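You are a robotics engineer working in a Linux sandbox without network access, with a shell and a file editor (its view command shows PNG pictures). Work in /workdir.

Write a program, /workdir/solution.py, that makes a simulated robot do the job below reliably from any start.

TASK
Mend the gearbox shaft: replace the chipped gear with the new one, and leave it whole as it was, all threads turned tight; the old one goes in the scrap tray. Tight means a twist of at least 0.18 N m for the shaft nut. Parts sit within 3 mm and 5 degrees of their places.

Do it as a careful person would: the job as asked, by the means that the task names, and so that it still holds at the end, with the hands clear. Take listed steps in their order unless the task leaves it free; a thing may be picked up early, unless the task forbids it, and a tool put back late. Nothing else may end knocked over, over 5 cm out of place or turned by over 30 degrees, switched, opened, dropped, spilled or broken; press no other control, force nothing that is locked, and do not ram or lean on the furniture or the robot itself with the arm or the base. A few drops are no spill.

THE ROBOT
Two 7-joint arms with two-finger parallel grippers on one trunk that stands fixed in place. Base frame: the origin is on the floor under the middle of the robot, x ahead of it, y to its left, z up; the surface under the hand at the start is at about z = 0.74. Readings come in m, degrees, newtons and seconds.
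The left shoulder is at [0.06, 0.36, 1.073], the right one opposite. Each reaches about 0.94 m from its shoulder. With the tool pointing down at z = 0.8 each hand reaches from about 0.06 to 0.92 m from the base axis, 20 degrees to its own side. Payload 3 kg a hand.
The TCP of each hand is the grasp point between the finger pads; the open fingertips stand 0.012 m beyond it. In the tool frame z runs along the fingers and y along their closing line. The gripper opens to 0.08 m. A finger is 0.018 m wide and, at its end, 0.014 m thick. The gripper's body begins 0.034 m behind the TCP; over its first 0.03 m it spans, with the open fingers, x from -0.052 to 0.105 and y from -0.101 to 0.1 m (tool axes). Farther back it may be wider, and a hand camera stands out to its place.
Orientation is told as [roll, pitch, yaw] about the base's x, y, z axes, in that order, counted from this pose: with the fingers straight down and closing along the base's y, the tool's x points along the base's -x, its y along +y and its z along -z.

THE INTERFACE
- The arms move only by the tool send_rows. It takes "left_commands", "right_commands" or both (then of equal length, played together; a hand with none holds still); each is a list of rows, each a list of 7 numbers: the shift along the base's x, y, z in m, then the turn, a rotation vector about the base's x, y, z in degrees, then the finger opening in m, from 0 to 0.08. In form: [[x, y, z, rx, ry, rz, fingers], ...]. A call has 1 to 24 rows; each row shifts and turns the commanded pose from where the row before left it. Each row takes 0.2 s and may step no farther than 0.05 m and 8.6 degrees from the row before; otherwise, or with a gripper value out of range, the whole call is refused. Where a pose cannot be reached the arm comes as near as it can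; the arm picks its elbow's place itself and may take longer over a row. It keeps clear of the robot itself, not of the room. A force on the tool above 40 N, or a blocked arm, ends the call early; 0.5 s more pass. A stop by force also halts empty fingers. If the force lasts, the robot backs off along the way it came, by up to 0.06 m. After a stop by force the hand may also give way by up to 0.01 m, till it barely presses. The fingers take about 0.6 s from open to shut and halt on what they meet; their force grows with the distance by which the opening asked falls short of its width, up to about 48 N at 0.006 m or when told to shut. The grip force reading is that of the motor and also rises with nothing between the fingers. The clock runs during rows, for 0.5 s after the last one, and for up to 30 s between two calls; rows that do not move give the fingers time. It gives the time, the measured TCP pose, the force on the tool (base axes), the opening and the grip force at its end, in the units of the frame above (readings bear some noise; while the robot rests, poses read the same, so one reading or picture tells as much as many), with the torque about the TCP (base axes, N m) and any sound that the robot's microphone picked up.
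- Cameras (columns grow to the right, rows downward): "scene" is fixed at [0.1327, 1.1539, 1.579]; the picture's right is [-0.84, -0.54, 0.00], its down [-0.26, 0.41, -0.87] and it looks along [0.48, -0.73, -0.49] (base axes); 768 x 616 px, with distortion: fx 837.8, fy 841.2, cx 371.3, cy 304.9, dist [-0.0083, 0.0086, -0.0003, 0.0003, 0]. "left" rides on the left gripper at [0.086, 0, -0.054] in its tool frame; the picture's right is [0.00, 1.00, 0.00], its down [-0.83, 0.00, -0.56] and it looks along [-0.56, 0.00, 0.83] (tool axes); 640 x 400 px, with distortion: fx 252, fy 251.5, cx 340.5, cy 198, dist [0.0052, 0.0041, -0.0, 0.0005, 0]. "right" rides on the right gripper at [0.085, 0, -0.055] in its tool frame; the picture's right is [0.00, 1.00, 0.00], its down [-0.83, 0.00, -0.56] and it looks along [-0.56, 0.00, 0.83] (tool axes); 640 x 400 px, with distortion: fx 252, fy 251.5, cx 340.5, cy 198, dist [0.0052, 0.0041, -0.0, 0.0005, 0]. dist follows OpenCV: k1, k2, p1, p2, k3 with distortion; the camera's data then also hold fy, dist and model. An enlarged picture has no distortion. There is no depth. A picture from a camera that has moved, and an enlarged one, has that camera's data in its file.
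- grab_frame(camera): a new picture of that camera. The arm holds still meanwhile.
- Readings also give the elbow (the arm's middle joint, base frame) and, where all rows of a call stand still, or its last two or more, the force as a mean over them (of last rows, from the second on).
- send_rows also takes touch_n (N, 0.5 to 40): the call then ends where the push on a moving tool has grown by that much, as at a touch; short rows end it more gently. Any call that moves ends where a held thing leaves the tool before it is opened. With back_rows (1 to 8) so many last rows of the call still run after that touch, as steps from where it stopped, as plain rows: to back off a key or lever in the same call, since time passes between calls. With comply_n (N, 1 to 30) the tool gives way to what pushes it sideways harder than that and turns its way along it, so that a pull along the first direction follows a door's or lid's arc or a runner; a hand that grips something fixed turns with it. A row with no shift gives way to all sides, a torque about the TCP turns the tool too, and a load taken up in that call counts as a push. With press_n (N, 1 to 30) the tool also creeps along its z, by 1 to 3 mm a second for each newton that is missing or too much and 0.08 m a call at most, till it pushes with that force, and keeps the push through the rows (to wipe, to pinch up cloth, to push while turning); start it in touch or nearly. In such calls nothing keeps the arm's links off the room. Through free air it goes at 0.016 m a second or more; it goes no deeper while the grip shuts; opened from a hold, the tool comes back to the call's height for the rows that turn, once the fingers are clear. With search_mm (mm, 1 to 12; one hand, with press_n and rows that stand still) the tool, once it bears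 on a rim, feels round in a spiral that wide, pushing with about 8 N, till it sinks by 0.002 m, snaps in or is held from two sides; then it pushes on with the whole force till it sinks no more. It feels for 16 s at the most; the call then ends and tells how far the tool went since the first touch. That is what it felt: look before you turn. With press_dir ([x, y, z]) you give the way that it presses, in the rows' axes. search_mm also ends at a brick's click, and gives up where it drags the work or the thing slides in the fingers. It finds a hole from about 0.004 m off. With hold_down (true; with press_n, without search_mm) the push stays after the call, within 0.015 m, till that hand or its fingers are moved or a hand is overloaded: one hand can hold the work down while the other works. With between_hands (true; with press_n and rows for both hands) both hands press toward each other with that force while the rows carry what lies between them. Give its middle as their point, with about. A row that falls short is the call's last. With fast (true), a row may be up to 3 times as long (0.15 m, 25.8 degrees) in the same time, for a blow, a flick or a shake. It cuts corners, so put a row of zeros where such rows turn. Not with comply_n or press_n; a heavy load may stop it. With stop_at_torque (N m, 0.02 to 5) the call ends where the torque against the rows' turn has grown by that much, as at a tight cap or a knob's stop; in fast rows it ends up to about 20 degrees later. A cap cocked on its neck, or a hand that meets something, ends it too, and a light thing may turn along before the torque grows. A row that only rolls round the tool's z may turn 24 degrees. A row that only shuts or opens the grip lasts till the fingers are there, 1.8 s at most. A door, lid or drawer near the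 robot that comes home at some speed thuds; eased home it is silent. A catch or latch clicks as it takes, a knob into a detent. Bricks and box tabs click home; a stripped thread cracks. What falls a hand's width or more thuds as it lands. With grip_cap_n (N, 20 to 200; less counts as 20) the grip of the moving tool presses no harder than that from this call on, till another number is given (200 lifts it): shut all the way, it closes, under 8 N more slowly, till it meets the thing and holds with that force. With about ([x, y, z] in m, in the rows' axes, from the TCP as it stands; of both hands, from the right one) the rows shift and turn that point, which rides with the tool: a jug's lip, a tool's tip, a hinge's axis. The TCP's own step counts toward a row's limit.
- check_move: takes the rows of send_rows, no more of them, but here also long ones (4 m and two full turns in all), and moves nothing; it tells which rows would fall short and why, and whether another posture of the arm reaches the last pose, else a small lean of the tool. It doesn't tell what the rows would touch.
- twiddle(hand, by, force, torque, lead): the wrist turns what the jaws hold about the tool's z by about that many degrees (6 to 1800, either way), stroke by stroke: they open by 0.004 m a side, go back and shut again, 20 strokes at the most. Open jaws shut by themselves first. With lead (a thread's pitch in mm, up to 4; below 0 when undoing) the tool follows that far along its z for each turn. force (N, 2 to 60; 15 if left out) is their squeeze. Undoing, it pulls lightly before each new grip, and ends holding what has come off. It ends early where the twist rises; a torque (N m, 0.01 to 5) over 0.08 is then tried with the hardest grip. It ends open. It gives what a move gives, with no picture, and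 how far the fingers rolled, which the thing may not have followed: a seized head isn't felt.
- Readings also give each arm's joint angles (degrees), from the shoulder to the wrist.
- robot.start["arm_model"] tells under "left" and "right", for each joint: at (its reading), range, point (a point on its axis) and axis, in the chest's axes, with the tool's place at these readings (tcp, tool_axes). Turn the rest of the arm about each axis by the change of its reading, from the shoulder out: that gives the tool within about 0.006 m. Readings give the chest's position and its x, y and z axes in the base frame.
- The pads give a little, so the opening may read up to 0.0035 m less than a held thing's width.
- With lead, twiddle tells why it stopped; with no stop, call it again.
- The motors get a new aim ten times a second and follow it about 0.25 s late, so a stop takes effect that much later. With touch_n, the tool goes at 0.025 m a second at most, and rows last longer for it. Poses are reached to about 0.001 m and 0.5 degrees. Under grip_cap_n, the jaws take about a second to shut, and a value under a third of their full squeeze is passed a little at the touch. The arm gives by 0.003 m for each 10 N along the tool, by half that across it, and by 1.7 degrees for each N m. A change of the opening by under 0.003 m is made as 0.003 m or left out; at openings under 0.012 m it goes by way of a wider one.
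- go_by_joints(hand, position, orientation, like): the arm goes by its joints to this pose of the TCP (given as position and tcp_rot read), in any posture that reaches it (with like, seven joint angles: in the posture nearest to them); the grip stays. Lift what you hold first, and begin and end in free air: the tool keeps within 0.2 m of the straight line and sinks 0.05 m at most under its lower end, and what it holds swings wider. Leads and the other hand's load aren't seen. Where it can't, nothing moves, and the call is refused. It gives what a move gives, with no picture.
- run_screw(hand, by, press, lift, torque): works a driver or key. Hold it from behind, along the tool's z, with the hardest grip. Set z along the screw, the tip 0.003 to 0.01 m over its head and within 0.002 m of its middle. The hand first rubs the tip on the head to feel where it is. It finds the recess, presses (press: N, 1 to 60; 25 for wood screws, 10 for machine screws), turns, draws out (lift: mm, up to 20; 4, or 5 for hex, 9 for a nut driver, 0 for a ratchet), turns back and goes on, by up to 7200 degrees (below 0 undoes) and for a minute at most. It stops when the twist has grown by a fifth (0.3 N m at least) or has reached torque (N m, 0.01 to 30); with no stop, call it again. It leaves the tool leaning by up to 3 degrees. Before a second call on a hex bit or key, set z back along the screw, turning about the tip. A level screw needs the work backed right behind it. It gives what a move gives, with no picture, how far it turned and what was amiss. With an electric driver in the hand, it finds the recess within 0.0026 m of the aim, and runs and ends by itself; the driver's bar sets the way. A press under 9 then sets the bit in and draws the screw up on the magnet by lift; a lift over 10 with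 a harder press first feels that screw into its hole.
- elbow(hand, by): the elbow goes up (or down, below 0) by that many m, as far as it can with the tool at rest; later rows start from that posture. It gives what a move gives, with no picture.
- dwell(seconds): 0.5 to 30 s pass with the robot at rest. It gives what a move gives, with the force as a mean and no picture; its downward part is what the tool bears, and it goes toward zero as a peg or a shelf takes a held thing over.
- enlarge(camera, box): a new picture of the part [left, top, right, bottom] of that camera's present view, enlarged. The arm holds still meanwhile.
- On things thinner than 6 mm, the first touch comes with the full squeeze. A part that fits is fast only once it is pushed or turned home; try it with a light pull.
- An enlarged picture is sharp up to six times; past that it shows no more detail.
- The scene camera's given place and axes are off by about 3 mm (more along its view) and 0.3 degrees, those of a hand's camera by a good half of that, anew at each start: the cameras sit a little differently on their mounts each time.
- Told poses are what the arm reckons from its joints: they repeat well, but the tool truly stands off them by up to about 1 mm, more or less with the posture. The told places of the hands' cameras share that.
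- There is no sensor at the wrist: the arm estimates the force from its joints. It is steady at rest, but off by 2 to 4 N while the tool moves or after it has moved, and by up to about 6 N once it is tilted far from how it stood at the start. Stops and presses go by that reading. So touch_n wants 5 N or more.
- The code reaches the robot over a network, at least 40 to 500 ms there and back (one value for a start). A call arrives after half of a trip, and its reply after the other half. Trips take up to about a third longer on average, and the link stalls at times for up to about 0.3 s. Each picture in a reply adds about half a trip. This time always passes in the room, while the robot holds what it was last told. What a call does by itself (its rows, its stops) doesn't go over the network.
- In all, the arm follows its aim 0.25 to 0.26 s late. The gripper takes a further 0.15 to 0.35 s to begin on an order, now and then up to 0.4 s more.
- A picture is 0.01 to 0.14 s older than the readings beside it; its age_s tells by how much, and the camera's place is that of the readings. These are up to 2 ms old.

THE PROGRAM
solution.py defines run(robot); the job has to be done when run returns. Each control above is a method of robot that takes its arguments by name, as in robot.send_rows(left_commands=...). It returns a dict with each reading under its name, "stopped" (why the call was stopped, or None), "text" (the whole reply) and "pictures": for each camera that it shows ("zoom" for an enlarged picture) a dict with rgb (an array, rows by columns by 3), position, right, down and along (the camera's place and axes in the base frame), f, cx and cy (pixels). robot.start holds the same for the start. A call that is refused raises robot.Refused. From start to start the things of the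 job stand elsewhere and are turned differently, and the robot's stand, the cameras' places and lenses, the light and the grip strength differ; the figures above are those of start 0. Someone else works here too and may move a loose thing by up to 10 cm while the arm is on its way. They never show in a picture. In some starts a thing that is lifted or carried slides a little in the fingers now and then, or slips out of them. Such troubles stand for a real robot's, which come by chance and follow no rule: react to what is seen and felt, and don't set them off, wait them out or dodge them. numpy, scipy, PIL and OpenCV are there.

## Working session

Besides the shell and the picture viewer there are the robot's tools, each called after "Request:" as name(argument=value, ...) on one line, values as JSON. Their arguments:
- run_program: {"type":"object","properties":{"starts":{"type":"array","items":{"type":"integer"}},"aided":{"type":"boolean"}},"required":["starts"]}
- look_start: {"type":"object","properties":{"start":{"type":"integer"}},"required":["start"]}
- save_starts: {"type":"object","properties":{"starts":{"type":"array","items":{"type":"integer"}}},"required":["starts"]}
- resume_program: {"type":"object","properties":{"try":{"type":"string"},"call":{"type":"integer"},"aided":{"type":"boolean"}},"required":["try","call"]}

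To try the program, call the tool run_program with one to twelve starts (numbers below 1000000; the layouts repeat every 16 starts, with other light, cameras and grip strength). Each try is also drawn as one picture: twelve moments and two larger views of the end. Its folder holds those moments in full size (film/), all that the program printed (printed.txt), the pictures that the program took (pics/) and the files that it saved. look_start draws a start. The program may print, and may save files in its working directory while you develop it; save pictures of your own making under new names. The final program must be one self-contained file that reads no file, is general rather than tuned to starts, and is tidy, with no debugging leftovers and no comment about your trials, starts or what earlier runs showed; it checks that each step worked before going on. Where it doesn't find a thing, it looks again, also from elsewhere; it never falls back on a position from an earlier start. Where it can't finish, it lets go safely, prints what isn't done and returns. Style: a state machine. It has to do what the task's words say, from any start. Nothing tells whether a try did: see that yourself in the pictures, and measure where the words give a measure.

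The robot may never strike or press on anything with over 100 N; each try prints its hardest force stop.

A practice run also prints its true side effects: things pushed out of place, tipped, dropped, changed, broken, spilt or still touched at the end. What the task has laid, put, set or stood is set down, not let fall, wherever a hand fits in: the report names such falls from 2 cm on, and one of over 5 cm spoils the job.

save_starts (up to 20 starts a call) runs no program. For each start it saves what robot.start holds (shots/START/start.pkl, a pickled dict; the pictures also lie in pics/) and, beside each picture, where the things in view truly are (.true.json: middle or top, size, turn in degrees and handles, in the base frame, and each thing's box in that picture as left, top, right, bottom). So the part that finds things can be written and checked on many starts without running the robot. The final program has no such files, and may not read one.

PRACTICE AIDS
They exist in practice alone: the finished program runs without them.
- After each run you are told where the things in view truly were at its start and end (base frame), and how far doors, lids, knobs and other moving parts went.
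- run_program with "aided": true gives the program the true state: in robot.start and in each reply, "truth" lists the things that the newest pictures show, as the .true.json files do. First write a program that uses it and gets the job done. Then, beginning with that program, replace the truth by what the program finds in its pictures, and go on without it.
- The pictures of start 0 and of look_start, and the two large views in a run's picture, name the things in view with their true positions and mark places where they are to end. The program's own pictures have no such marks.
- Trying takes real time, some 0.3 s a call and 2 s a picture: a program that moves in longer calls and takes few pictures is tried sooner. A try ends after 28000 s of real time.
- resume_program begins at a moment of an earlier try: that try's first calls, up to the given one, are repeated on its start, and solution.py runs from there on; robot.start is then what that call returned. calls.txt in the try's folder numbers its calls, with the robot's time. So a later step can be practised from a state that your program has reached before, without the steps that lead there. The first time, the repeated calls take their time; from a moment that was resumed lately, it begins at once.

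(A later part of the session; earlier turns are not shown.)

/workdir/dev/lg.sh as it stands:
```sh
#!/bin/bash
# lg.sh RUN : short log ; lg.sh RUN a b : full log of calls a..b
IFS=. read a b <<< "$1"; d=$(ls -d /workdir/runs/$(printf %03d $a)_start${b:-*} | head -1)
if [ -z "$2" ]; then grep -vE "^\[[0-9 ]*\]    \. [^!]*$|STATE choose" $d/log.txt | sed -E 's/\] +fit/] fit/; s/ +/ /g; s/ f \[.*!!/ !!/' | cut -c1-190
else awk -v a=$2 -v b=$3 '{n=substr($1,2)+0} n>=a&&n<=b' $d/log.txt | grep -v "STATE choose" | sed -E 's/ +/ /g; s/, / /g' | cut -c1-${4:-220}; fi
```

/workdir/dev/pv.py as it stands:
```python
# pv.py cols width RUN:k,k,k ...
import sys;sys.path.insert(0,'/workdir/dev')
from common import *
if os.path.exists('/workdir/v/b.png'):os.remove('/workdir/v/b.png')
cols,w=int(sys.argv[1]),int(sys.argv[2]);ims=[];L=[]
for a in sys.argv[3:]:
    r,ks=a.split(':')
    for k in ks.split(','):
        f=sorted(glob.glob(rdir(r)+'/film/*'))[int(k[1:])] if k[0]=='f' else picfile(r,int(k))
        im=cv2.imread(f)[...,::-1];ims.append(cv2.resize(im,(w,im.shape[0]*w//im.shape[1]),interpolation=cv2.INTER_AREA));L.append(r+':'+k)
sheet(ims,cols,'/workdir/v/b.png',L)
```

Request:
run_program(starts=[0,1,2,4,5,7,8,9,10,11,13,14], aided=true)

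```text
start 0: the program ran to its end; ended at 676 s after 299 calls; force stops 0; side effects: gb nut on the floor; picture: runs/032_start0/film.png
truly, at the start (base frame, m): large gear middle [0.77, 0.17, 0.778], turned -90.0 degrees; synchro hub middle [0.77, 0.17, 0.795], turned -90.0 degrees; brass synchro ring middle [0.77, 0.17, 0.805], turned -90.0 degrees; new gear middle [0.766, 0.011, 0.751], turned -121.0 degrees; black spacer middle [0.77, 0.17, 0.831], turned -90.0 degrees; small gear middle [0.77, 0.17, 0.849], turned -90.0 degrees; synchro hub middle [0.77, 0.17, 0.866], turned -90.0 degrees; ball bearing middle [0.77, 0.17, 0.88], turned -90.0 degrees; shaft nut middle [0.77, 0.17, 0.895], turned -90.0 degrees; chipped gear middle [0.77, 0.17, 0.813], turned -90.0 degrees; scrap tray top [0.82, -0.13, 0.744], turned -90.0 degrees; scrap tray middle [0.82, -0.13, 0.755], turned -90.0 degrees
truly, at the end (base frame, m): large gear middle [0.77, 0.17, 0.778], turned -90.0 degrees; synchro hub middle [0.77, 0.17, 0.795], turned -90.0 degrees; brass synchro ring middle [0.77, 0.17, 0.805], turned -90.0 degrees; new gear middle [0.77, 0.17, 0.813], turned -85.0 degrees; black spacer middle [0.77, 0.17, 0.831], turned -157.0 degrees; small gear middle [0.646, 0.211, 0.751], turned -87.0 degrees; brass synchro ring middle [0.655, 0.198, 0.758], turned -91.0 degrees; synchro hub middle [0.671, 0.143, 0.749], turned -45.0 degrees; ball bearing middle [0.605, 0.339, 0.747], turned -72.0 degrees; shaft nut middle [0.624, -0.325, 0.015], turned 77.0 degrees; chipped gear middle [0.819, -0.132, 0.755], turned -147.0 degrees; scrap tray top [0.82, -0.13, 0.744], turned -90.0 degrees; top left locker door middle [0.804, -0.651, 1.357], turned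 to 0.0 degrees (shut 0.0, open 105.0); leaflet middle [0.95, 0.354, 0.873], turned -92.0 degrees
truly, parts that move: top left locker door turns from 0 (shut) to 105 (open) degrees: 0 at the start, 0 to 0 on the way, 0 at the end
drag: the new gear is hemmed in
park: the shaft nut is not in the fingers
park: the synchro hub is not in the fingers
fetch: the spacer is not where it was
slide_on: the small gear is not in the fingers
drag: the small gear is out of reach
the small gear is not to be found
Not done: the shaft nut is not in its place; the ball bearing is not in its place; the synchro hub is not in its place; the synchro ring is not in its place; the small gear is not in its place; the nut has not been tightened
calls 299 sim 676 real 1145

start 1: the program ran to its end; ended at 760 s after 369 calls; force stops 0; side effects: none; picture: runs/032_start1/film.png
truly, at the start (base frame, m): large gear middle [0.77, 0.17, 0.778], turned -90.0 degrees; synchro hub middle [0.77, 0.17, 0.795], turned -90.0 degrees; brass synchro ring middle [0.77, 0.17, 0.805], turned -90.0 degrees; new gear middle [0.767, 0.023, 0.751], turned -68.0 degrees; black spacer middle [0.77, 0.17, 0.831], turned -90.0 degrees; small gear middle [0.77, 0.17, 0.849], turned -90.0 degrees; synchro hub middle [0.77, 0.17, 0.866], turned -90.0 degrees; ball bearing middle [0.77, 0.17, 0.88], turned -90.0 degrees; shaft nut middle [0.77, 0.17, 0.895], turned -90.0 degrees; chipped gear middle [0.77, 0.17, 0.813], turned -90.0 degrees; scrap tray top [0.82, -0.13, 0.744], turned -90.0 degrees; scrap tray middle [0.82, -0.13, 0.755], turned -90.0 degrees
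truly, at the end (base frame, m): large gear middle [0.77, 0.17, 0.778], turned -90.0 degrees; synchro hub middle [0.77, 0.17, 0.795], turned -90.0 degrees; brass synchro ring middle [0.77, 0.17, 0.805], turned -90.0 degrees; new gear middle [0.77, 0.17, 0.813], turned -55.0 degrees; black spacer middle [0.77, 0.17, 0.831], turned -92.0 degrees; small gear middle [0.77, 0.17, 0.849], turned -78.0 degrees; brass synchro ring middle [0.77, 0.17, 0.856], turned -78.0 degrees; synchro hub middle [0.77, 0.17, 0.866], turned -150.0 degrees; ball bearing middle [0.77, 0.17, 0.88], turned -80.0 degrees; shaft nut middle [0.77, 0.17, 0.895], turned 170.0 degrees; chipped gear middle [0.82, -0.133, 0.755], turned -72.0 degrees; scrap tray top [0.822, -0.141, 0.744], turned -86.0 degrees; top left locker door middle [0.804, -0.651, 1.357], turned to 0.0 degrees (shut 0.0, open 105.0); leaflet middle [0.977, 0.503, 0.873], turned -80.0 degrees
truly, parts that move: top left locker door turns from 0 (shut) to 105 (open) degrees: 0 at the start, 0 to 0 on the way, 0 at the end
park: the shaft nut is not in the fingers
park: the synchro hub is not in the fingers
park: the small gear is not in the fingers
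scrap: the chipped gear is not in the fingers
Done
calls 369 sim 760 real 1144

start 2: the program ran to its end; ended at 413 s after 189 calls; force stops 0; side effects: none; picture: runs/032_start2/film.png
truly, at the start (base frame, m): large gear middle [0.77, 0.17, 0.778], turned -90.0 degrees; synchro hub middle [0.77, 0.17, 0.795], turned -90.0 degrees; brass synchro ring middle [0.77, 0.17, 0.805], turned -90.0 degrees; new gear middle [0.628, 0.014, 0.751], turned -79.0 degrees; black spacer middle [0.77, 0.17, 0.831], turned -90.0 degrees; small gear middle [0.77, 0.17, 0.849], turned -90.0 degrees; brass synchro ring middle [0.77, 0.17, 0.856], turned -90.0 degrees; synchro hub middle [0.77, 0.17, 0.866], turned -90.0 degrees; ball bearing middle [0.77, 0.17, 0.88], turned -90.0 degrees; shaft nut middle [0.77, 0.17, 0.895], turned -90.0 degrees; chipped gear middle [0.77, 0.17, 0.813], turned -90.0 degrees; scrap tray top [0.82, -0.13, 0.744], turned -90.0 degrees
truly, at the end (base frame, m): large gear middle [0.77, 0.17, 0.778], turned -90.0 degrees; synchro hub middle [0.77, 0.17, 0.795], turned -90.0 degrees; brass synchro ring middle [0.77, 0.17, 0.805], turned -90.0 degrees; new gear middle [0.628, 0.014, 0.751], turned -79.0 degrees; black spacer middle [0.77, 0.17, 0.831], turned -90.0 degrees; small gear middle [0.618, 0.174, 0.751], turned -92.0 degrees; brass synchro ring middle [0.726, 0.385, 0.744], turned -68.0 degrees; synchro hub middle [0.664, 0.279, 0.749], turned -78.0 degrees; ball bearing middle [0.605, 0.369, 0.747], turned -69.0 degrees; shaft nut middle [0.725, 0.489, 0.746], turned 76.0 degrees; chipped gear middle [0.77, 0.17, 0.813], turned -90.0 degrees; scrap tray top [0.82, -0.13, 0.744], turned -90.0 degrees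; leaflet middle [0.924, 0.465, 0.873], turned -109.0 degrees; top left locker door middle [0.804, -0.651, 1.357], turned to 0.0 degrees (shut 0.0, open 105.0)
truly, parts that move: top left locker door turns from 0 (shut) to 105 (open) degrees: 0 at the start, 0 to 0 on the way, 0 at the end
park: the synchro hub is not in the fingers
pull_off: the spacer is not in the fingers
recover: the spacer is not in the fingers
recover: the spacer is not in the fingers
recover: the spacer is not in the fingers
recover: the spacer is not in the fingers
the spacer is not to be found
Not done: the shaft nut is not in its place; the ball bearing is not in its place; the synchro hub is not in its place; the small gear is not in its place; the spacer is not in its place; the new gear is not in its place; the chipped gear is not seen in the scrap tray; the nut has not been tightened
calls 189 sim 413 real 754

start 4: the program ran to its end; ended at 669 s after 310 calls; force stops 0; side effects: none; picture: runs/032_start4/film.png
truly, at the start (base frame, m): large gear middle [0.77, 0.17, 0.778], turned -90.0 degrees; synchro hub middle [0.77, 0.17, 0.795], turned -90.0 degrees; brass synchro ring middle [0.77, 0.17, 0.805], turned -90.0 degrees; new gear middle [0.68, -0.079, 0.751], turned -157.0 degrees; black spacer middle [0.77, 0.17, 0.831], turned -90.0 degrees; small gear middle [0.77, 0.17, 0.849], turned -90.0 degrees; synchro hub middle [0.77, 0.17, 0.866], turned -90.0 degrees; ball bearing middle [0.77, 0.17, 0.88], turned -90.0 degrees; shaft nut middle [0.77, 0.17, 0.895], turned -90.0 degrees; chipped gear middle [0.77, 0.17, 0.813], turned -90.0 degrees; scrap tray top [0.82, -0.13, 0.744], turned -90.0 degrees
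truly, at the end (base frame, m): large gear middle [0.77, 0.17, 0.778], turned -90.0 degrees; synchro hub middle [0.77, 0.17, 0.795], turned -90.0 degrees; brass synchro ring middle [0.77, 0.17, 0.805], turned -90.0 degrees; new gear middle [0.77, 0.17, 0.813], turned -132.0 degrees; black spacer middle [0.77, 0.17, 0.831], turned -85.0 degrees; small gear middle [0.77, 0.17, 0.849], turned -75.0 degrees; brass synchro ring middle [0.77, 0.17, 0.856], turned -75.0 degrees; synchro hub middle [0.77, 0.17, 0.866], turned -90.0 degrees; ball bearing middle [0.77, 0.17, 0.88], turned -81.0 degrees; shaft nut middle [0.77, 0.17, 0.895], turned -70.0 degrees; chipped gear middle [0.797, -0.098, 0.755], turned -143.0 degrees; scrap tray top [0.819, -0.127, 0.744], turned -90.0 degrees; leaflet middle [0.983, 0.445, 0.873], turned -74.0 degrees
park: the small gear is not in the fingers
scrap: the chipped gear is not in the fingers
Done
calls 310 sim 669 real 1060

start 5: the program ran to its end; ended at 861 s after 415 calls; force stops 0; side effects: none; picture: runs/032_start5/film.png
truly, at the start (base frame, m): large gear middle [0.77, 0.17, 0.778], turned -90.0 degrees; brass synchro ring middle [0.77, 0.17, 0.785], turned -90.0 degrees; synchro hub middle [0.77, 0.17, 0.795], turned -90.0 degrees; brass synchro ring middle [0.77, 0.17, 0.805], turned -90.0 degrees; new gear middle [0.882, 0.073, 0.751], turned -108.0 degrees; black spacer middle [0.77, 0.17, 0.831], turned -90.0 degrees; small gear middle [0.77, 0.17, 0.849], turned -90.0 degrees; brass synchro ring middle [0.77, 0.17, 0.856], turned -90.0 degrees; synchro hub middle [0.77, 0.17, 0.866], turned -90.0 degrees; ball bearing middle [0.77, 0.17, 0.88], turned -90.0 degrees; shaft nut middle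 [0.77, 0.17, 0.895], turned -90.0 degrees; chipped gear middle [0.77, 0.17, 0.813], turned -90.0 degrees; scrap tray top [0.82, -0.13, 0.744], turned -90.0 degrees
truly, at the end (base frame, m): large gear middle [0.77, 0.17, 0.778], turned -90.0 degrees; brass synchro ring middle [0.77, 0.17, 0.785], turned -90.0 degrees; synchro hub middle [0.77, 0.17, 0.795], turned -90.0 degrees; brass synchro ring middle [0.77, 0.17, 0.805], turned -90.0 degrees; new gear middle [0.77, 0.17, 0.813], turned -85.0 degrees; black spacer middle [0.77, 0.17, 0.831], turned -94.0 degrees; small gear middle [0.77, 0.17, 0.849], turned -85.0 degrees; brass synchro ring middle [0.771, 0.169, 0.856], turned -85.0 degrees; synchro hub middle [0.77, 0.17, 0.866], turned -90.0 degrees; ball bearing middle [0.77, 0.17, 0.88], turned -84.0 degrees; shaft nut middle [0.77, 0.17, 0.895], turned 50.0 degrees; chipped gear middle [0.817, -0.127, 0.755], turned 22.0 degrees; scrap tray top [0.82, -0.131, 0.744], turned -89.0 degrees; leaflet middle [0.97, 0.503, 0.873], turned -102.0 degrees
park: the shaft nut is not in the fingers
pull_off: the synchro hub is not in the fingers
park: the synchro hub is not in the fingers
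scrap: the chipped gear is not in the fingers
scrap: the chipped gear is not in the fingers
fetch: the chipped gear is not where it was
fetch: the shaft nut is not where it was
Done
calls 415 sim 861 real 1271

start 7: the program ran to its end; ended at 1203 s after 570 calls; force stops 3, the hardest at 42 N; side effects: gb third on the floor; picture: runs/032_start7/film.png
truly, at the start (base frame, m): large gear middle [0.77, 0.17, 0.778], turned -90.0 degrees; synchro hub middle [0.77, 0.17, 0.795], turned -90.0 degrees; brass synchro ring middle [0.77, 0.17, 0.805], turned -90.0 degrees; new gear middle [0.714, 0.027, 0.751], turned 102.0 degrees; black spacer middle [0.77, 0.17, 0.831], turned -90.0 degrees; small gear middle [0.77, 0.17, 0.849], turned -90.0 degrees; synchro hub middle [0.77, 0.17, 0.866], turned -90.0 degrees; ball bearing middle [0.77, 0.17, 0.88], turned -90.0 degrees; shaft nut middle [0.77, 0.17, 0.895], turned -90.0 degrees; chipped gear middle [0.77, 0.17, 0.813], turned -90.0 degrees; scrap tray top [0.82, -0.13, 0.744], turned -90.0 degrees; scrap tray middle [0.82, -0.13, 0.755], turned -90.0 degrees
truly, at the end (base frame, m): large gear middle [0.77, 0.17, 0.778], turned -90.0 degrees; synchro hub middle [0.77, 0.17, 0.795], turned -90.0 degrees; brass synchro ring middle [0.77, 0.17, 0.805], turned -90.0 degrees; new gear middle [0.714, 0.027, 0.751], turned 102.0 degrees; black spacer middle [0.77, 0.17, 0.831], turned -90.0 degrees; brass synchro ring middle [0.704, 0.504, 0.744], turned 118.0 degrees; synchro hub middle [0.679, 0.385, 0.749], turned -71.0 degrees; ball bearing middle [0.754, 0.297, 0.747], turned -85.0 degrees; shaft nut middle [0.814, 0.504, 0.746], turned -103.0 degrees; chipped gear middle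 [0.77, 0.17, 0.813], turned -90.0 degrees; scrap tray top [0.82, -0.13, 0.744], turned -90.0 degrees; top left locker door middle [0.804, -0.651, 1.357], turned to 0.0 degrees (shut 0.0, open 105.0); leaflet middle [0.973, 0.34, 0.873], turned -91.0 degrees
truly, parts that move: top left locker door turns from 0 (shut) to 105 (open) degrees: 0 at the start, 0 to 0 on the way, 0 at the end
drag: the new gear is hemmed in
park: the ball bearing is not in the fingers
park: the small gear is not in the fingers
fetch: the small gear is not in the fingers
lay_flat: the small gear is not in the fingers
fetch: the small gear is not in the fingers
fetch: the small gear is not in the fingers
fetch: the small gear is not in the fingers
lay_flat: the small gear is not in the fingers
lay_flat: the small gear is not in the fingers
lay_flat: the small gear is not in the fingers
lay_flat: the small gear is not in the fingers
lay_flat: the small gear is not in the fingers
fetch: the small gear is not in the fingers
fetch: the small gear is not in the fingers
lay_flat: the small gear is not in the fingers
lay_flat: the small gear is not in the fingers
Not done: the shaft nut is not in its place; the ball bearing is not in its place; the synchro hub is not in its place; the small gear is not in its place; the new gear is not in its place; the chipped gear is not seen in the scrap tray; the nut has not been tightened
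calls 570 sim 1203 real 1619

start 8: the program ran to its end; ended at 718 s after 370 calls; force stops 0; side effects: none; picture: runs/032_start8/film.png
truly, at the start (base frame, m): large gear middle [0.77, 0.17, 0.778], turned -90.0 degrees; brass synchro ring middle [0.77, 0.17, 0.785], turned -90.0 degrees; synchro hub middle [0.77, 0.17, 0.795], turned -90.0 degrees; brass synchro ring middle [0.77, 0.17, 0.805], turned -90.0 degrees; new gear middle [0.667, 0.117, 0.751], turned -2.0 degrees; black spacer middle [0.77, 0.17, 0.831], turned -90.0 degrees; small gear middle [0.77, 0.17, 0.849], turned -90.0 degrees; brass synchro ring middle [0.77, 0.17, 0.856], turned -90.0 degrees; synchro hub middle [0.77, 0.17, 0.866], turned -90.0 degrees; ball bearing middle [0.77, 0.17, 0.88], turned -90.0 degrees; shaft nut middle [0.77, 0.17, 0.895], turned -90.0 degrees; chipped gear middle [0.77, 0.17, 0.813], turned -90.0 degrees; scrap tray top [0.82, -0.13, 0.744], turned -90.0 degrees; scrap tray middle [0.82, -0.13, 0.755], turned -90.0 degrees
truly, at the end (base frame, m): large gear middle [0.77, 0.17, 0.778], turned -90.0 degrees; brass synchro ring middle [0.77, 0.17, 0.785], turned -90.0 degrees; synchro hub middle [0.77, 0.17, 0.795], turned -90.0 degrees; brass synchro ring middle [0.77, 0.17, 0.805], turned -90.0 degrees; new gear middle [0.77, 0.17, 0.813], turned 35.0 degrees; black spacer middle [0.77, 0.17, 0.831], turned -80.0 degrees; small gear middle [0.77, 0.169, 0.849], turned -75.0 degrees; brass synchro ring middle [0.77, 0.169, 0.856], turned -75.0 degrees; synchro hub middle [0.77, 0.17, 0.866], turned -90.0 degrees; ball bearing middle [0.77, 0.17, 0.88], turned -80.0 degrees; shaft nut middle [0.77, 0.17, 0.895], turned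 -71.0 degrees; chipped gear middle [0.823, -0.131, 0.755], turned -133.0 degrees; scrap tray top [0.82, -0.13, 0.744], turned -90.0 degrees; top left locker door middle [0.804, -0.651, 1.357], turned to 0.0 degrees (shut 0.0, open 105.0)
truly, parts that move: top left locker door turns from 0 (shut) to 105 (open) degrees: 0 at the start, 0 to 0 on the way, 0 at the end
slide_on: the new gear is not in the fingers
slide_on: the spacer is not in the fingers
Done
calls 370 sim 718 real 1086

start 9: the program ran to its end; ended at 643 s after 336 calls; force stops 0; side effects: none; picture: runs/032_start9/film.png
truly, at the start (base frame, m): large gear middle [0.77, -0.03, 0.778], turned -90.0 degrees; brass synchro ring middle [0.77, -0.03, 0.785], turned -90.0 degrees; synchro hub middle [0.77, -0.03, 0.795], turned -90.0 degrees; brass synchro ring middle [0.77, -0.03, 0.805], turned -90.0 degrees; new gear middle [0.858, -0.064, 0.751], turned -120.0 degrees; black spacer middle [0.77, -0.03, 0.831], turned -90.0 degrees; small gear middle [0.77, -0.03, 0.849], turned -90.0 degrees; brass synchro ring middle [0.77, -0.03, 0.856], turned -90.0 degrees; synchro hub middle [0.77, -0.03, 0.866], turned -90.0 degrees; ball bearing middle [0.77, -0.03, 0.88], turned -90.0 degrees; shaft nut middle [0.77, -0.03, 0.895], turned -90.0 degrees; chipped gear middle [0.77, -0.03, 0.813], turned -90.0 degrees; scrap tray top [0.655, -0.175, 0.744], turned -115.0 degrees; scrap tray middle [0.655, -0.175, 0.755], turned -115.0 degrees
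truly, at the end (base frame, m): large gear middle [0.77, -0.03, 0.778], turned -90.0 degrees; brass synchro ring middle [0.77, -0.03, 0.785], turned -90.0 degrees; synchro hub middle [0.77, -0.03, 0.795], turned -90.0 degrees; brass synchro ring middle [0.77, -0.03, 0.805], turned -90.0 degrees; new gear middle [0.77, -0.03, 0.813], turned 176.0 degrees; black spacer middle [0.77, -0.03, 0.831], turned -97.0 degrees; small gear middle [0.77, -0.03, 0.849], turned -24.0 degrees; brass synchro ring middle [0.77, -0.03, 0.856], turned -25.0 degrees; synchro hub middle [0.77, -0.03, 0.866], turned -90.0 degrees; ball bearing middle [0.77, -0.03, 0.88], turned -52.0 degrees; shaft nut middle [0.77, -0.03, 0.895], turned -101.0 degrees; chipped gear middle [0.638, -0.178, 0.755], turned -5.0 degrees; scrap tray top [0.656, -0.173, 0.744], turned -115.0 degrees; leaflet middle [0.902, 0.291, 0.873], turned -95.0 degrees; scrap tray middle [0.656, -0.173, 0.755], turned -115.0 degrees
park: the small gear is not in the fingers
park: the spacer is not in the fingers
scrap: the chipped gear is not in the fingers
fetch: the new gear is not in the fingers
Done
calls 336 sim 643 real 1039

start 10: the program ran to its end; ended at 779 s after 425 calls; force stops 0; side effects: none; picture: runs/032_start10/film.png
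truly, at the start (base frame, m): large gear middle [0.77, 0.17, 0.778], turned -90.0 degrees; synchro hub middle [0.77, 0.17, 0.795], turned -90.0 degrees; brass synchro ring middle [0.77, 0.17, 0.805], turned -90.0 degrees; new gear middle [0.665, 0.041, 0.751], turned -10.0 degrees; black spacer middle [0.77, 0.17, 0.831], turned -90.0 degrees; small gear middle [0.77, 0.17, 0.849], turned -90.0 degrees; synchro hub middle [0.77, 0.17, 0.866], turned -90.0 degrees; ball bearing middle [0.77, 0.17, 0.88], turned -90.0 degrees; shaft nut middle [0.77, 0.17, 0.895], turned -90.0 degrees; chipped gear middle [0.77, 0.17, 0.813], turned -90.0 degrees; scrap tray top [0.82, -0.13, 0.744], turned -90.0 degrees
truly, at the end (base frame, m): 
truly, parts that move: top left locker door turns from 0 (shut) to 105 (open) degrees: 0 at the start, 0 to 0 on the way, 0 at the end
park: the ball bearing is not in the fingers
park: the spacer is not in the fingers
scrap: the chipped gear is not in the fingers
slide_on: the synchro hub is not in the fingers
slide_on: the ball bearing is not in the fingers
slide_on: the ball bearing is not in the fingers
slide_on: the shaft nut is not in the fingers
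Done
calls 425 sim 779 real 1169

start 11: the program ran to its end; ended at 571 s after 238 calls; force stops 0; side effects: gb second on the floor; picture: runs/032_start11/film.png
truly, at the start (base frame, m): large gear middle [0.77, 0.17, 0.778], turned -90.0 degrees; synchro hub middle [0.77, 0.17, 0.795], turned -90.0 degrees; brass synchro ring middle [0.77, 0.17, 0.805], turned -90.0 degrees; new gear middle [0.8, 0.017, 0.751], turned 116.0 degrees; black spacer middle [0.77, 0.17, 0.831], turned -90.0 degrees; small gear middle [0.77, 0.17, 0.849], turned -90.0 degrees; brass synchro ring middle [0.77, 0.17, 0.856], turned -90.0 degrees; synchro hub middle [0.77, 0.17, 0.866], turned -90.0 degrees; ball bearing middle [0.77, 0.17, 0.88], turned -90.0 degrees; shaft nut middle [0.77, 0.17, 0.895], turned -90.0 degrees; chipped gear middle [0.77, 0.17, 0.813], turned -90.0 degrees; scrap tray top [0.82, -0.13, 0.744], turned -90.0 degrees; scrap tray middle [0.82, -0.13, 0.755], turned -90.0 degrees
truly, at the end (base frame, m): 
truly, parts that move: top left locker door turns from 0 (shut) to 105 (open) degrees: 0 at the start, 0 to 0 on the way, 0 at the end
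park: the shaft nut is not in the fingers
park: the ball bearing is not in the fingers
park: the synchro hub is not in the fingers
scrap: the chipped gear is not in the fingers
slide_on: the new gear is not in the fingers
the new gear is not to be found
Not done: the shaft nut is not in its place; the ball bearing is not in its place; the synchro hub is not in its place; the small gear is not in its place; the spacer is not in its place; the new gear is not in its place; the nut has not been tightened
calls 238 sim 571 real 978

start 13: the program ran to its end; ended at 643 s after 316 calls; force stops 0; side effects: none; picture: runs/032_start13/film.png
truly, at the start (base frame, m): large gear middle [0.77, 0.17, 0.778], turned -90.0 degrees; synchro hub middle [0.77, 0.17, 0.795], turned -90.0 degrees; brass synchro ring middle [0.77, 0.17, 0.805], turned -90.0 degrees; new gear middle [0.864, 0.095, 0.751], turned 8.0 degrees; black spacer middle [0.77, 0.17, 0.831], turned -90.0 degrees; small gear middle [0.77, 0.17, 0.849], turned -90.0 degrees; synchro hub middle [0.77, 0.17, 0.866], turned -90.0 degrees; ball bearing middle [0.77, 0.17, 0.88], turned -90.0 degrees; shaft nut middle [0.77, 0.17, 0.895], turned -90.0 degrees; chipped gear middle [0.77, 0.17, 0.813], turned -90.0 degrees; scrap tray top [0.82, -0.13, 0.744], turned -90.0 degrees; scrap tray middle [0.82, -0.13, 0.755], turned -90.0 degrees
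truly, at the end (base frame, m): large gear middle [0.77, 0.17, 0.778], turned -90.0 degrees; synchro hub middle [0.77, 0.17, 0.795], turned -90.0 degrees; brass synchro ring middle [0.77, 0.17, 0.805], turned -90.0 degrees; new gear middle [0.797, -0.053, 0.751], turned 9.0 degrees; black spacer middle [0.635, 0.235, 0.747], turned -87.0 degrees; small gear middle [0.665, 0.34, 0.751], turned -77.0 degrees; brass synchro ring middle [0.665, 0.34, 0.758], turned -77.0 degrees; synchro hub middle [0.756, 0.519, 0.749], turned -62.0 degrees; ball bearing middle [0.74, 0.415, 0.747], turned -65.0 degrees; shaft nut middle [0.635, 0.445, 0.746], turned 74.0 degrees; chipped gear middle [0.809, -0.135, 0.755], turned -124.0 degrees; scrap tray top [0.818, -0.147, 0.744], turned -88.0 degrees; leaflet middle [0.923, 0.467, 0.873], turned -78.0 degrees; top left locker door middle [0.804, -0.651, 1.357], turned to 0.0 degrees (shut 0.0, open 105.0)
truly, parts that move: top left locker door turns from 0 (shut) to 105 (open) degrees: 0 at the start, 0 to 0 on the way, 0 at the end
slide_on: the new gear is not in the fingers
fetch: the new gear is not where it was
fetch: the new gear is not where it was
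fetch: the new gear is not where it was
fetch: the new gear is not in the fingers
drag: the new gear is out of reach
drag: the new gear is out of reach
drag: the new gear is out of reach
drag: the new gear is out of reach
drag: the new gear is out of reach
drag: the new gear is out of reach
drag: the new gear is out of reach
drag: the new gear is out of reach
drag: the new gear is out of reach
drag: the new gear is out of reach
drag: the new gear is out of reach
drag: the new gear is out of reach
drag: the new gear is out of reach
drag: the new gear is out of reach
drag: the new gear is out of reach
drag: the new gear is out of reach
drag: the new gear is out of reach
drag: the new gear is out of reach
drag: the new gear is out of reach
drag: the new gear is out of reach
drag: the new gear is out of reach
drag: the new gear is out of reach
drag: the new gear is out of reach
drag: the new gear is out of reach
drag: the new gear is out of reach
Not done: the shaft nut is not in its place; the ball bearing is not in its place; the synchro hub is not in its place; the small gear is not in its place; the spacer is not in its place; the new gear is not in its place; the nut has not been tightened
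calls 316 sim 642 real 1104

start 14: the program ran to its end; ended at 973 s after 463 calls; force stops 0; side effects: none; picture: runs/032_start14/film.png
truly, at the start (base frame, m): large gear middle [0.82, 0.12, 0.778], turned -90.0 degrees; synchro hub middle [0.82, 0.12, 0.795], turned -90.0 degrees; brass synchro ring middle [0.82, 0.12, 0.805], turned -90.0 degrees; new gear middle [0.682, -0.118, 0.751], turned 41.0 degrees; black spacer middle [0.82, 0.12, 0.831], turned -90.0 degrees; small gear middle [0.82, 0.12, 0.849], turned -90.0 degrees; synchro hub middle [0.82, 0.12, 0.866], turned -90.0 degrees; ball bearing middle [0.82, 0.12, 0.88], turned -90.0 degrees; shaft nut middle [0.82, 0.12, 0.895], turned -90.0 degrees; chipped gear middle [0.82, 0.12, 0.813], turned -90.0 degrees; scrap tray top [0.825, -0.081, 0.744], turned -96.0 degrees
truly, at the end (base frame, m): large gear middle [0.82, 0.12, 0.778], turned -90.0 degrees; synchro hub middle [0.82, 0.12, 0.795], turned -90.0 degrees; brass synchro ring middle [0.82, 0.12, 0.805], turned -90.0 degrees; new gear middle [0.82, 0.12, 0.813], turned 63.0 degrees; black spacer middle [0.82, 0.12, 0.831], turned -84.0 degrees; small gear middle [0.82, 0.12, 0.849], turned -64.0 degrees; brass synchro ring middle [0.82, 0.12, 0.856], turned -64.0 degrees; synchro hub middle [0.82, 0.12, 0.866], turned -30.0 degrees; ball bearing middle [0.82, 0.12, 0.88], turned -83.0 degrees; shaft nut middle [0.82, 0.12, 0.895], turned -73.0 degrees; chipped gear middle [0.823, -0.083, 0.755], turned -136.0 degrees; scrap tray top [0.829, -0.087, 0.744], turned -93.0 degrees; top left locker door middle [0.854, -0.701, 1.357], turned to 0.0 degrees (shut 0.0, open 105.0); leaflet middle [1.04, 0.349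, 0.873], turned -98.0 degrees
truly, parts that move: top left locker door turns from 0 (shut) to 105 (open) degrees: 0 at the start, 0 to 0 on the way, 0 at the end
pull_off: the spacer is not in the fingers
scrap: the chipped gear is not in the fingers
fetch: the chipped gear is not where it was
fetch: the chipped gear is not where it was
fetch: the chipped gear is not where it was
slide_on: the synchro hub is not in the fingers
slide_on: the shaft nut is not in the fingers
fetch: the shaft nut is not where it was
fetch: the shaft nut is not where it was
fetch: the shaft nut is not where it was
fetch: the shaft nut is not where it was
fetch: the shaft nut is not where it was
Done
calls 463 sim 973 real 1461
```

```bash
cd /workdir && cat > dev/ev.sh <<'E'
#!/bin/bash
# ev.sh RUN a b : states, setbacks, injections and good fits
IFS=. read a b <<< "$1"; d=$(ls -d /workdir/runs/$(printf %03d $a)_start${b:-*} | head -1)
awk -v a=${2:-0} -v b=${3:-9999} '{n=substr($1,2)+0} n>=a&&n<=b' $d/log.txt | grep -E "STATE|SETBACK|INJECT| fit .*sup (0\.[${S:-4}-9]|1)" | grep -vE "STATE (choose|recover)" | sed -E 's/^\[([0-9]+) [0-9]+\]/\1/; s/moved \[[^]]*\]//; s/yaw [-0-9.]+ lean [-0-9.]+//; s/ +/ /g; s/\[ /[/g; s/(fit #[0-9]+) [a-z ]*/\1 /; s/STATE //' 
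E
chmod +x dev/ev.sh; dev/ev.sh 32.0 24 112; echo; dev/ev.sh 32.7 24 36; echo;  dev/ev.sh 32.2 118 152
```

```text
24 fit #10 [0.7733 0.1723 0.885 ] sup 0.93/0.93 ERR [3.3 2.3 -2. ] yaw -90.0 tilt 0
24 search new gear
32 fetch new gear
32 drag new gear
34 SETBACK the new gear is hemmed in
36 search new gear
46 fit #21 [0.7658 0.0108 0.7635] sup 0.62/0.59 ERR [-0.2 -0.2 1.5] yaw -121.0 tilt 0
47 fit #22 [0.7652 0.0105 0.7597] sup 0.95/0.89 ERR [-0.8 -0.5 -2.3] yaw -121.0 tilt 0
47 fit #22 [0.7652 0.0105 0.7686] sup 0.64/0.39 ERR [-0.8 -0.5 6.6] yaw -121.0 tilt 0
47 unscrew shaft nut
49 fit #23 [0.7701 0.1698 0.9016] sup 0.91/0.84 ERR [0.1 -0.2 0.6] yaw -90.0 tilt 0
97 park shaft nut
100 INJECT shaft nut [0.7666 0.1905 0.95 ] 34
102 SETBACK the shaft nut is not in the fingers
106 search shaft nut
108 fit #24 [0.8719 0.1926 0.7766] sup 0.43/0.39 ERR [247.9 517.6 738.6] yaw 77.0 tilt 90
109 fit #25 [0.8706 0.1922 0.7813] sup 0.47/0.36 ERR [246.6 517.2 743.3] yaw 77.0 tilt 90
109 pull_off ball bearing

24 fit #10 [0.7683 0.1714 0.8872] sup 0.93/0.93 ERR [-1.7 1.4 0.2] yaw -90.0 tilt 0
24 search new gear
29 fetch new gear
29 drag new gear
31 SETBACK the new gear is hemmed in
33 search new gear

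118 search synchro hub
120 fit #21 [0.6642 0.2806 0.7562] sup 0.51/0.25 ERR [0.2 1.6 -1.8] yaw -78.0 tilt 0
121 fit #22 [0.6635 0.2798 0.755 ] sup 0.83/0.82 ERR [-0.5 0.8 -3. ] yaw -78.0 tilt 0
121 pull_off small gear
127 park small gear
133 pull_off spacer
137 SETBACK the spacer is not in the fingers
139 SETBACK the spacer is not in the fingers
142 SETBACK the spacer is not in the fingers
145 SETBACK the spacer is not in the fingers
149 INJECT spacer [0.6162 0.1738 0.87 ] 16
151 SETBACK the spacer is not in the fingers
```

```bash
cd /workdir && dev/lg.sh 32.0 24 47 150 | grep fit | sed -E 's/moved \[[^]]*\]//'; dev/lg.sh 32.2 122 142 170; python dev/pv.py 3 500 32.0:11,12,13,14,25 32.2:23
```

```text
[24 44] fit #10 ball bearing [0.7733 0.1723 0.885 ]  yaw 0.0 lean 0.0 sup 0.93/0.93 ERR [ 3.3 2.3 -2. ] yaw -90.0 tilt 0
[26 45] fit #11 new gear [0.8894 0.1843 0.7568]  yaw 9.6 lean 0.0 sup 0.19/0.09 ERR [123.4 173.3 -5.2] yaw -121.0 tilt 0
[26 45] fit #11 new gear [0.7524 0.1621 0.7819]  yaw 1.6 lean 0.0 sup 0.19/0.09 ERR [-13.6 151.1 19.9] yaw -121.0 tilt 0
[26 45] fit #11 new gear [0.881 0.21 0.7886]  yaw 9.6 lean 0.0 sup 0.15/0.09 ERR [115. 199. 26.6] yaw -121.0 tilt 0
[28 54] fit #12 new gear [0.755 0.2148 0.7711]  yaw 3.2 lean 0.0 sup 0.12/0.07 ERR [-11. 203.8 9.1] yaw -121.0 tilt 0
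[28 54] fit #12 new gear [0.8735 0.1707 0.7655]  yaw 11.2 lean 0.0 sup 0.21/0.14 ERR [107.5 159.7 3.5] yaw -121.0 tilt 0
[29 54] fit #13 new gear [0.8734 0.1712 0.7738]  yaw 9.6 lean 0.0 sup 0.23/0.16 ERR [107.4 160.2 11.8] yaw -121.0 tilt 0
[29 54] fit #13 new gear [0.8751 0.1685 0.7692]  yaw 6.4 lean 0.0 sup 0.22/0.21 ERR [109.1 157.5 7.2] yaw -121.0 tilt 0
[29 54] fit #13 new gear [0.7957 0.128 0.7692]  yaw 0.0 lean 0.0 sup 0.15/0.09 ERR [ 29.7 117. 7.2] yaw -121.0 tilt 0
[31 63] fit #14 new gear [0.8615 0.1751 0.7514]  yaw -0.0 lean 0.0 sup 0.17/0.16 ERR [ 95.5 164.1 -10.6] yaw -121.0 tilt 0
[31 63] fit #14 new gear [0.8609 0.1753 0.7635]  yaw 0.0 lean 0.0 sup 0.18/0.16 ERR [ 94.9 164.3 1.5] yaw -121.0 tilt 0
[38 73] fit #16 new gear [0.7391 0.2149 0.7653]  yaw 8.0 lean 0.0 sup 0.15/0.07 ERR [-26.9 203.9 3.3] yaw -121.0 tilt 0
[38 73] fit #16 new gear [0.8773 0.2231 0.764 ]  yaw 3.2 lean 0.0 sup 0.20/0.14 ERR [111.3 212.1 2. ] yaw -121.0 tilt 0
[38 73] fit #16 new gear [0.8752 0.1734 0.7567]  yaw 4.8 lean 0.0 sup 0.21/0.16 ERR [109.2 162.4 -5.3] yaw -121.0 tilt 0
[39 73] fit #17 new gear [0.8764 0.1871 0.7647]  yaw 9.6 lean 0.0 sup 0.19/0.09 ERR [110.4 176.1 2.7] yaw -121.0 tilt 0
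[39 73] fit #17 new gear [0.8757 0.1712 0.7657]  yaw 8.0 lean 0.0 sup 0.28/0.18 ERR [109.7 160.2 3.7] yaw -121.0 tilt 0
[41 83] fit #18 new gear [0.8734 0.1729 0.7615]  yaw -0.0 lean 0.0 sup 0.21/0.11 ERR [107.4 161.9 -0.5] yaw -121.0 tilt 0
[41 83] fit #18 new gear [0.8753 0.1706 0.7503]  yaw 6.4 lean 0.0 sup 0.22/0.14 ERR [109.3 159.6 -11.7] yaw -121.0 tilt 0
[44 84] fit #20 new gear [0.7579 0.2151 0.7745]  yaw 0.0 lean 0.0 sup 0.18/0.09 ERR [ -8.1 204.1 12.5] yaw -121.0 tilt 0
[44 84] fit #20 new gear [0.7954 0.1267 0.7686]  yaw 3.2 lean 0.0 sup 0.13/0.09 ERR [ 29.4 115.7 6.6] yaw -121.0 tilt 0
[44 84] fit #20 new gear [0.8726 0.1722 0.7737]  yaw 6.4 lean 0.0 sup 0.19/0.09 ERR [106.6 161.2 11.7] yaw -121.0 tilt 0
[46 94] fit #21 new gear [0.7658 0.0108 0.7635]  yaw 0.0 lean 0.0 sup 0.62/0.59 ERR [-0.2 -0.2 1.5] yaw -121.0 tilt 0
[47 94] fit #22 new gear [0.7652 0.0105 0.7597]  yaw 0.0 lean 0.0 sup 0.95/0.89 ERR [-0.8 -0.5 -2.3] yaw -121.0 tilt 0
[47 94] fit #22 new gear [0.7652 0.0105 0.7686]  yaw 0.0 lean 0.0 sup 0.64/0.39 ERR [-0.8 -0.5 6.6] yaw -121.0 tilt 0
[122 248] . l 6 d [ 39.8 -158.1 -120. ] 13.0 p [0.7667 0.1703 0.9401] f [-1.0 2.4 1.0] tz -0.18 o 0.0725 0.0 q [ 18 31 -3 102 -65 24 -88]
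[123 249] . l 1 d [0. 0. 0.] 0.0 p [0.7666 0.1704 0.9403] f [-0.9 2.7 1.0] tz -0.18 o 0.0725 0.0 q [ 18 31 -3 102 -65 24 -88]
[124 253] . l 18 d [ 0. 0. -85.3] 0.0 p [0.7662 0.1704 0.8557] f [0.0 2.7 1.8] tz -0.22 o 0.0725 0.0 q [ 21 41 -7 99 -74 20 -76]
[125 254] . l 1 d [ 0.4 -0.9 -1. ] 0.0 p [0.7665 0.1692 0.8545] f [0.3 3.4 1.9] tz -0.17 o 0.0725 0.0 q [ 21 41 -7 98 -74 20 -76]
[126 256] . l 1 d [0. 0. 0.] 0.0 p [0.7669 0.1694 0.8548] f [-0.5 2.8 2.2] tz -0.15 o 0.0512 45.7 q [ 21 41 -7 98 -74 20 -76]
[127 260] . l 18 d [ 0. 0. 85.3] 0.0 p [0.767 0.1702 0.9387] f [-1.5 0.3 0.1] tz -0.09 o 0.0465 43.7 q [ 18 31 -3 102 -65 24 -88]
[127 260] STATE park small gear
[128 264] . l 11 d [ -44.8 213. -148.1] 17.0 p [0.7222 0.3832 0.7909] f [0.1 1.2 1.5] tz 0.0 o 0.0462 41.9 q [ 16 42 -21 107 -92 13 -50]
[129 264] fit #23 small gear [0.7252 0.3856 0.7808] moved [ -0.2 -0. -15.4] yaw 0.0 lean 0.0 sup 0.38/0.00 ERR [-44.8 215.6 -79.2] yaw -89.0 tilt 0
[130 267] . l 11 d [ 0. 0. -41.] 0.0 p [0.7224 0.383 0.7591] f [-1.2 0.9 0.8] tz 0.0 o 0.0462 41.7 q [ 16 47 -21 104 -96 13 -44] !! stopped in row 11 (left hand): the for
[131 268] . l 3 d [ 0. 0. -8.2] 0.0 p [0.7225 0.383 0.7591] f [-0.8 1.2 1.0] tz 0.04 o 0.0462 41.7 q [ 16 47 -21 104 -96 13 -44] !! stopped in row 3 (left hand): the forc
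[132 269] . l 2 d [0. 0. 0.] 0.0 p [0.7225 0.383 0.7591] f [-0.6 1.1 0.6] tz 0.05 o 0.0731 0.0 q [ 16 47 -21 104 -96 13 -44]
[133 271] . l 6 d [ -0. 0. 180.9] 0.0 p [0.722 0.3826 0.9395] f [-0.5 1.5 0.8] tz -0.06 o 0.0731 0.1 q [ 13 22 -16 117 -71 19 -79]
[133 271] STATE pull_off spacer
[134 273] . l 7 d [ 44.1 -213.5 0. ] -17.0 p [0.7657 0.1696 0.9394] f [-1.5 1.7 -0.1] tz -0.05 o 0.0521 0.2 q [ 20 31 -5 102 -64 24 -88]
[135 274] . l 1 d [0. 0. 0.] 0.0 p [0.7656 0.1693 0.9394] f [-1.3 1.9 -0.7] tz -0.01 o 0.0521 0.0 q [ 20 31 -5 102 -64 24 -88]
[136 278] . l 20 d [ 0. 0. -99.1] 0.0 p [0.7665 0.1693 0.8403] f [-0.9 3.1 1.8] tz -0.21 o 0.0521 0.1 q [ 23 43 -10 98 -74 18 -74]
[137 280] . l 1 d [0. 0. 0.] 0.0 p [0.7664 0.1693 0.8403] f [-0.6 2.9 1.4] tz -0.2 o 0.0515 44.8 q [ 23 43 -10 98 -74 18 -74]
[137 280] SETBACK the spacer is not in the fingers
[137 280] STATE recover spacer
[138 285] . l 20 d [ 0. 0. 99.1] 0.0 p [0.7664 0.1697 0.9398] f [-0.6 2.6 -1.8] tz -0.19 o 0.0512 44.8 q [ 20 31 -4 102 -64 24 -88]
[139 288] . l 9 d [-150.4 4.3 -148.1] -3.0 p [0.6155 0.173 0.7916] f [0.2 2.4 -1.5] tz -0.11 o 0.0512 44.6 q [ 31 33 -13 121 -110 20 -36]
[139 288] SETBACK the spacer is not in the fingers
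[139 288] STATE recover spacer
[140 293] . l 24 d [ 0. 0. 118.4] 0.0 p [0.6152 0.1731 0.909 ] f [-1.1 2.6 -2.0] tz -0.21 o 0.0512 44.8 q [ 31 16 -14 129 -89 20 -61]
[141 295] . l 6 d [ 0. 0. 29.6] 0.0 p [0.6153 0.1732 0.9391] f [-1.4 0.4 -3.4] tz 0.04 o 0.0512 45.0 q [ 31 12 -13 130 -83 21 -68]
[142 297] . l 6 d [ 0. -0. -148.1] 0.0 p [0.6159 0.1736 0.7902] f [-1.5 1.7 -0.6] tz -0.06 o 0.0512 45.3 q [ 32 33 -13 120 -110 19 -35]
[142 297] SETBACK the spacer is not in the fingers
[142 297] STATE recover spacer
```

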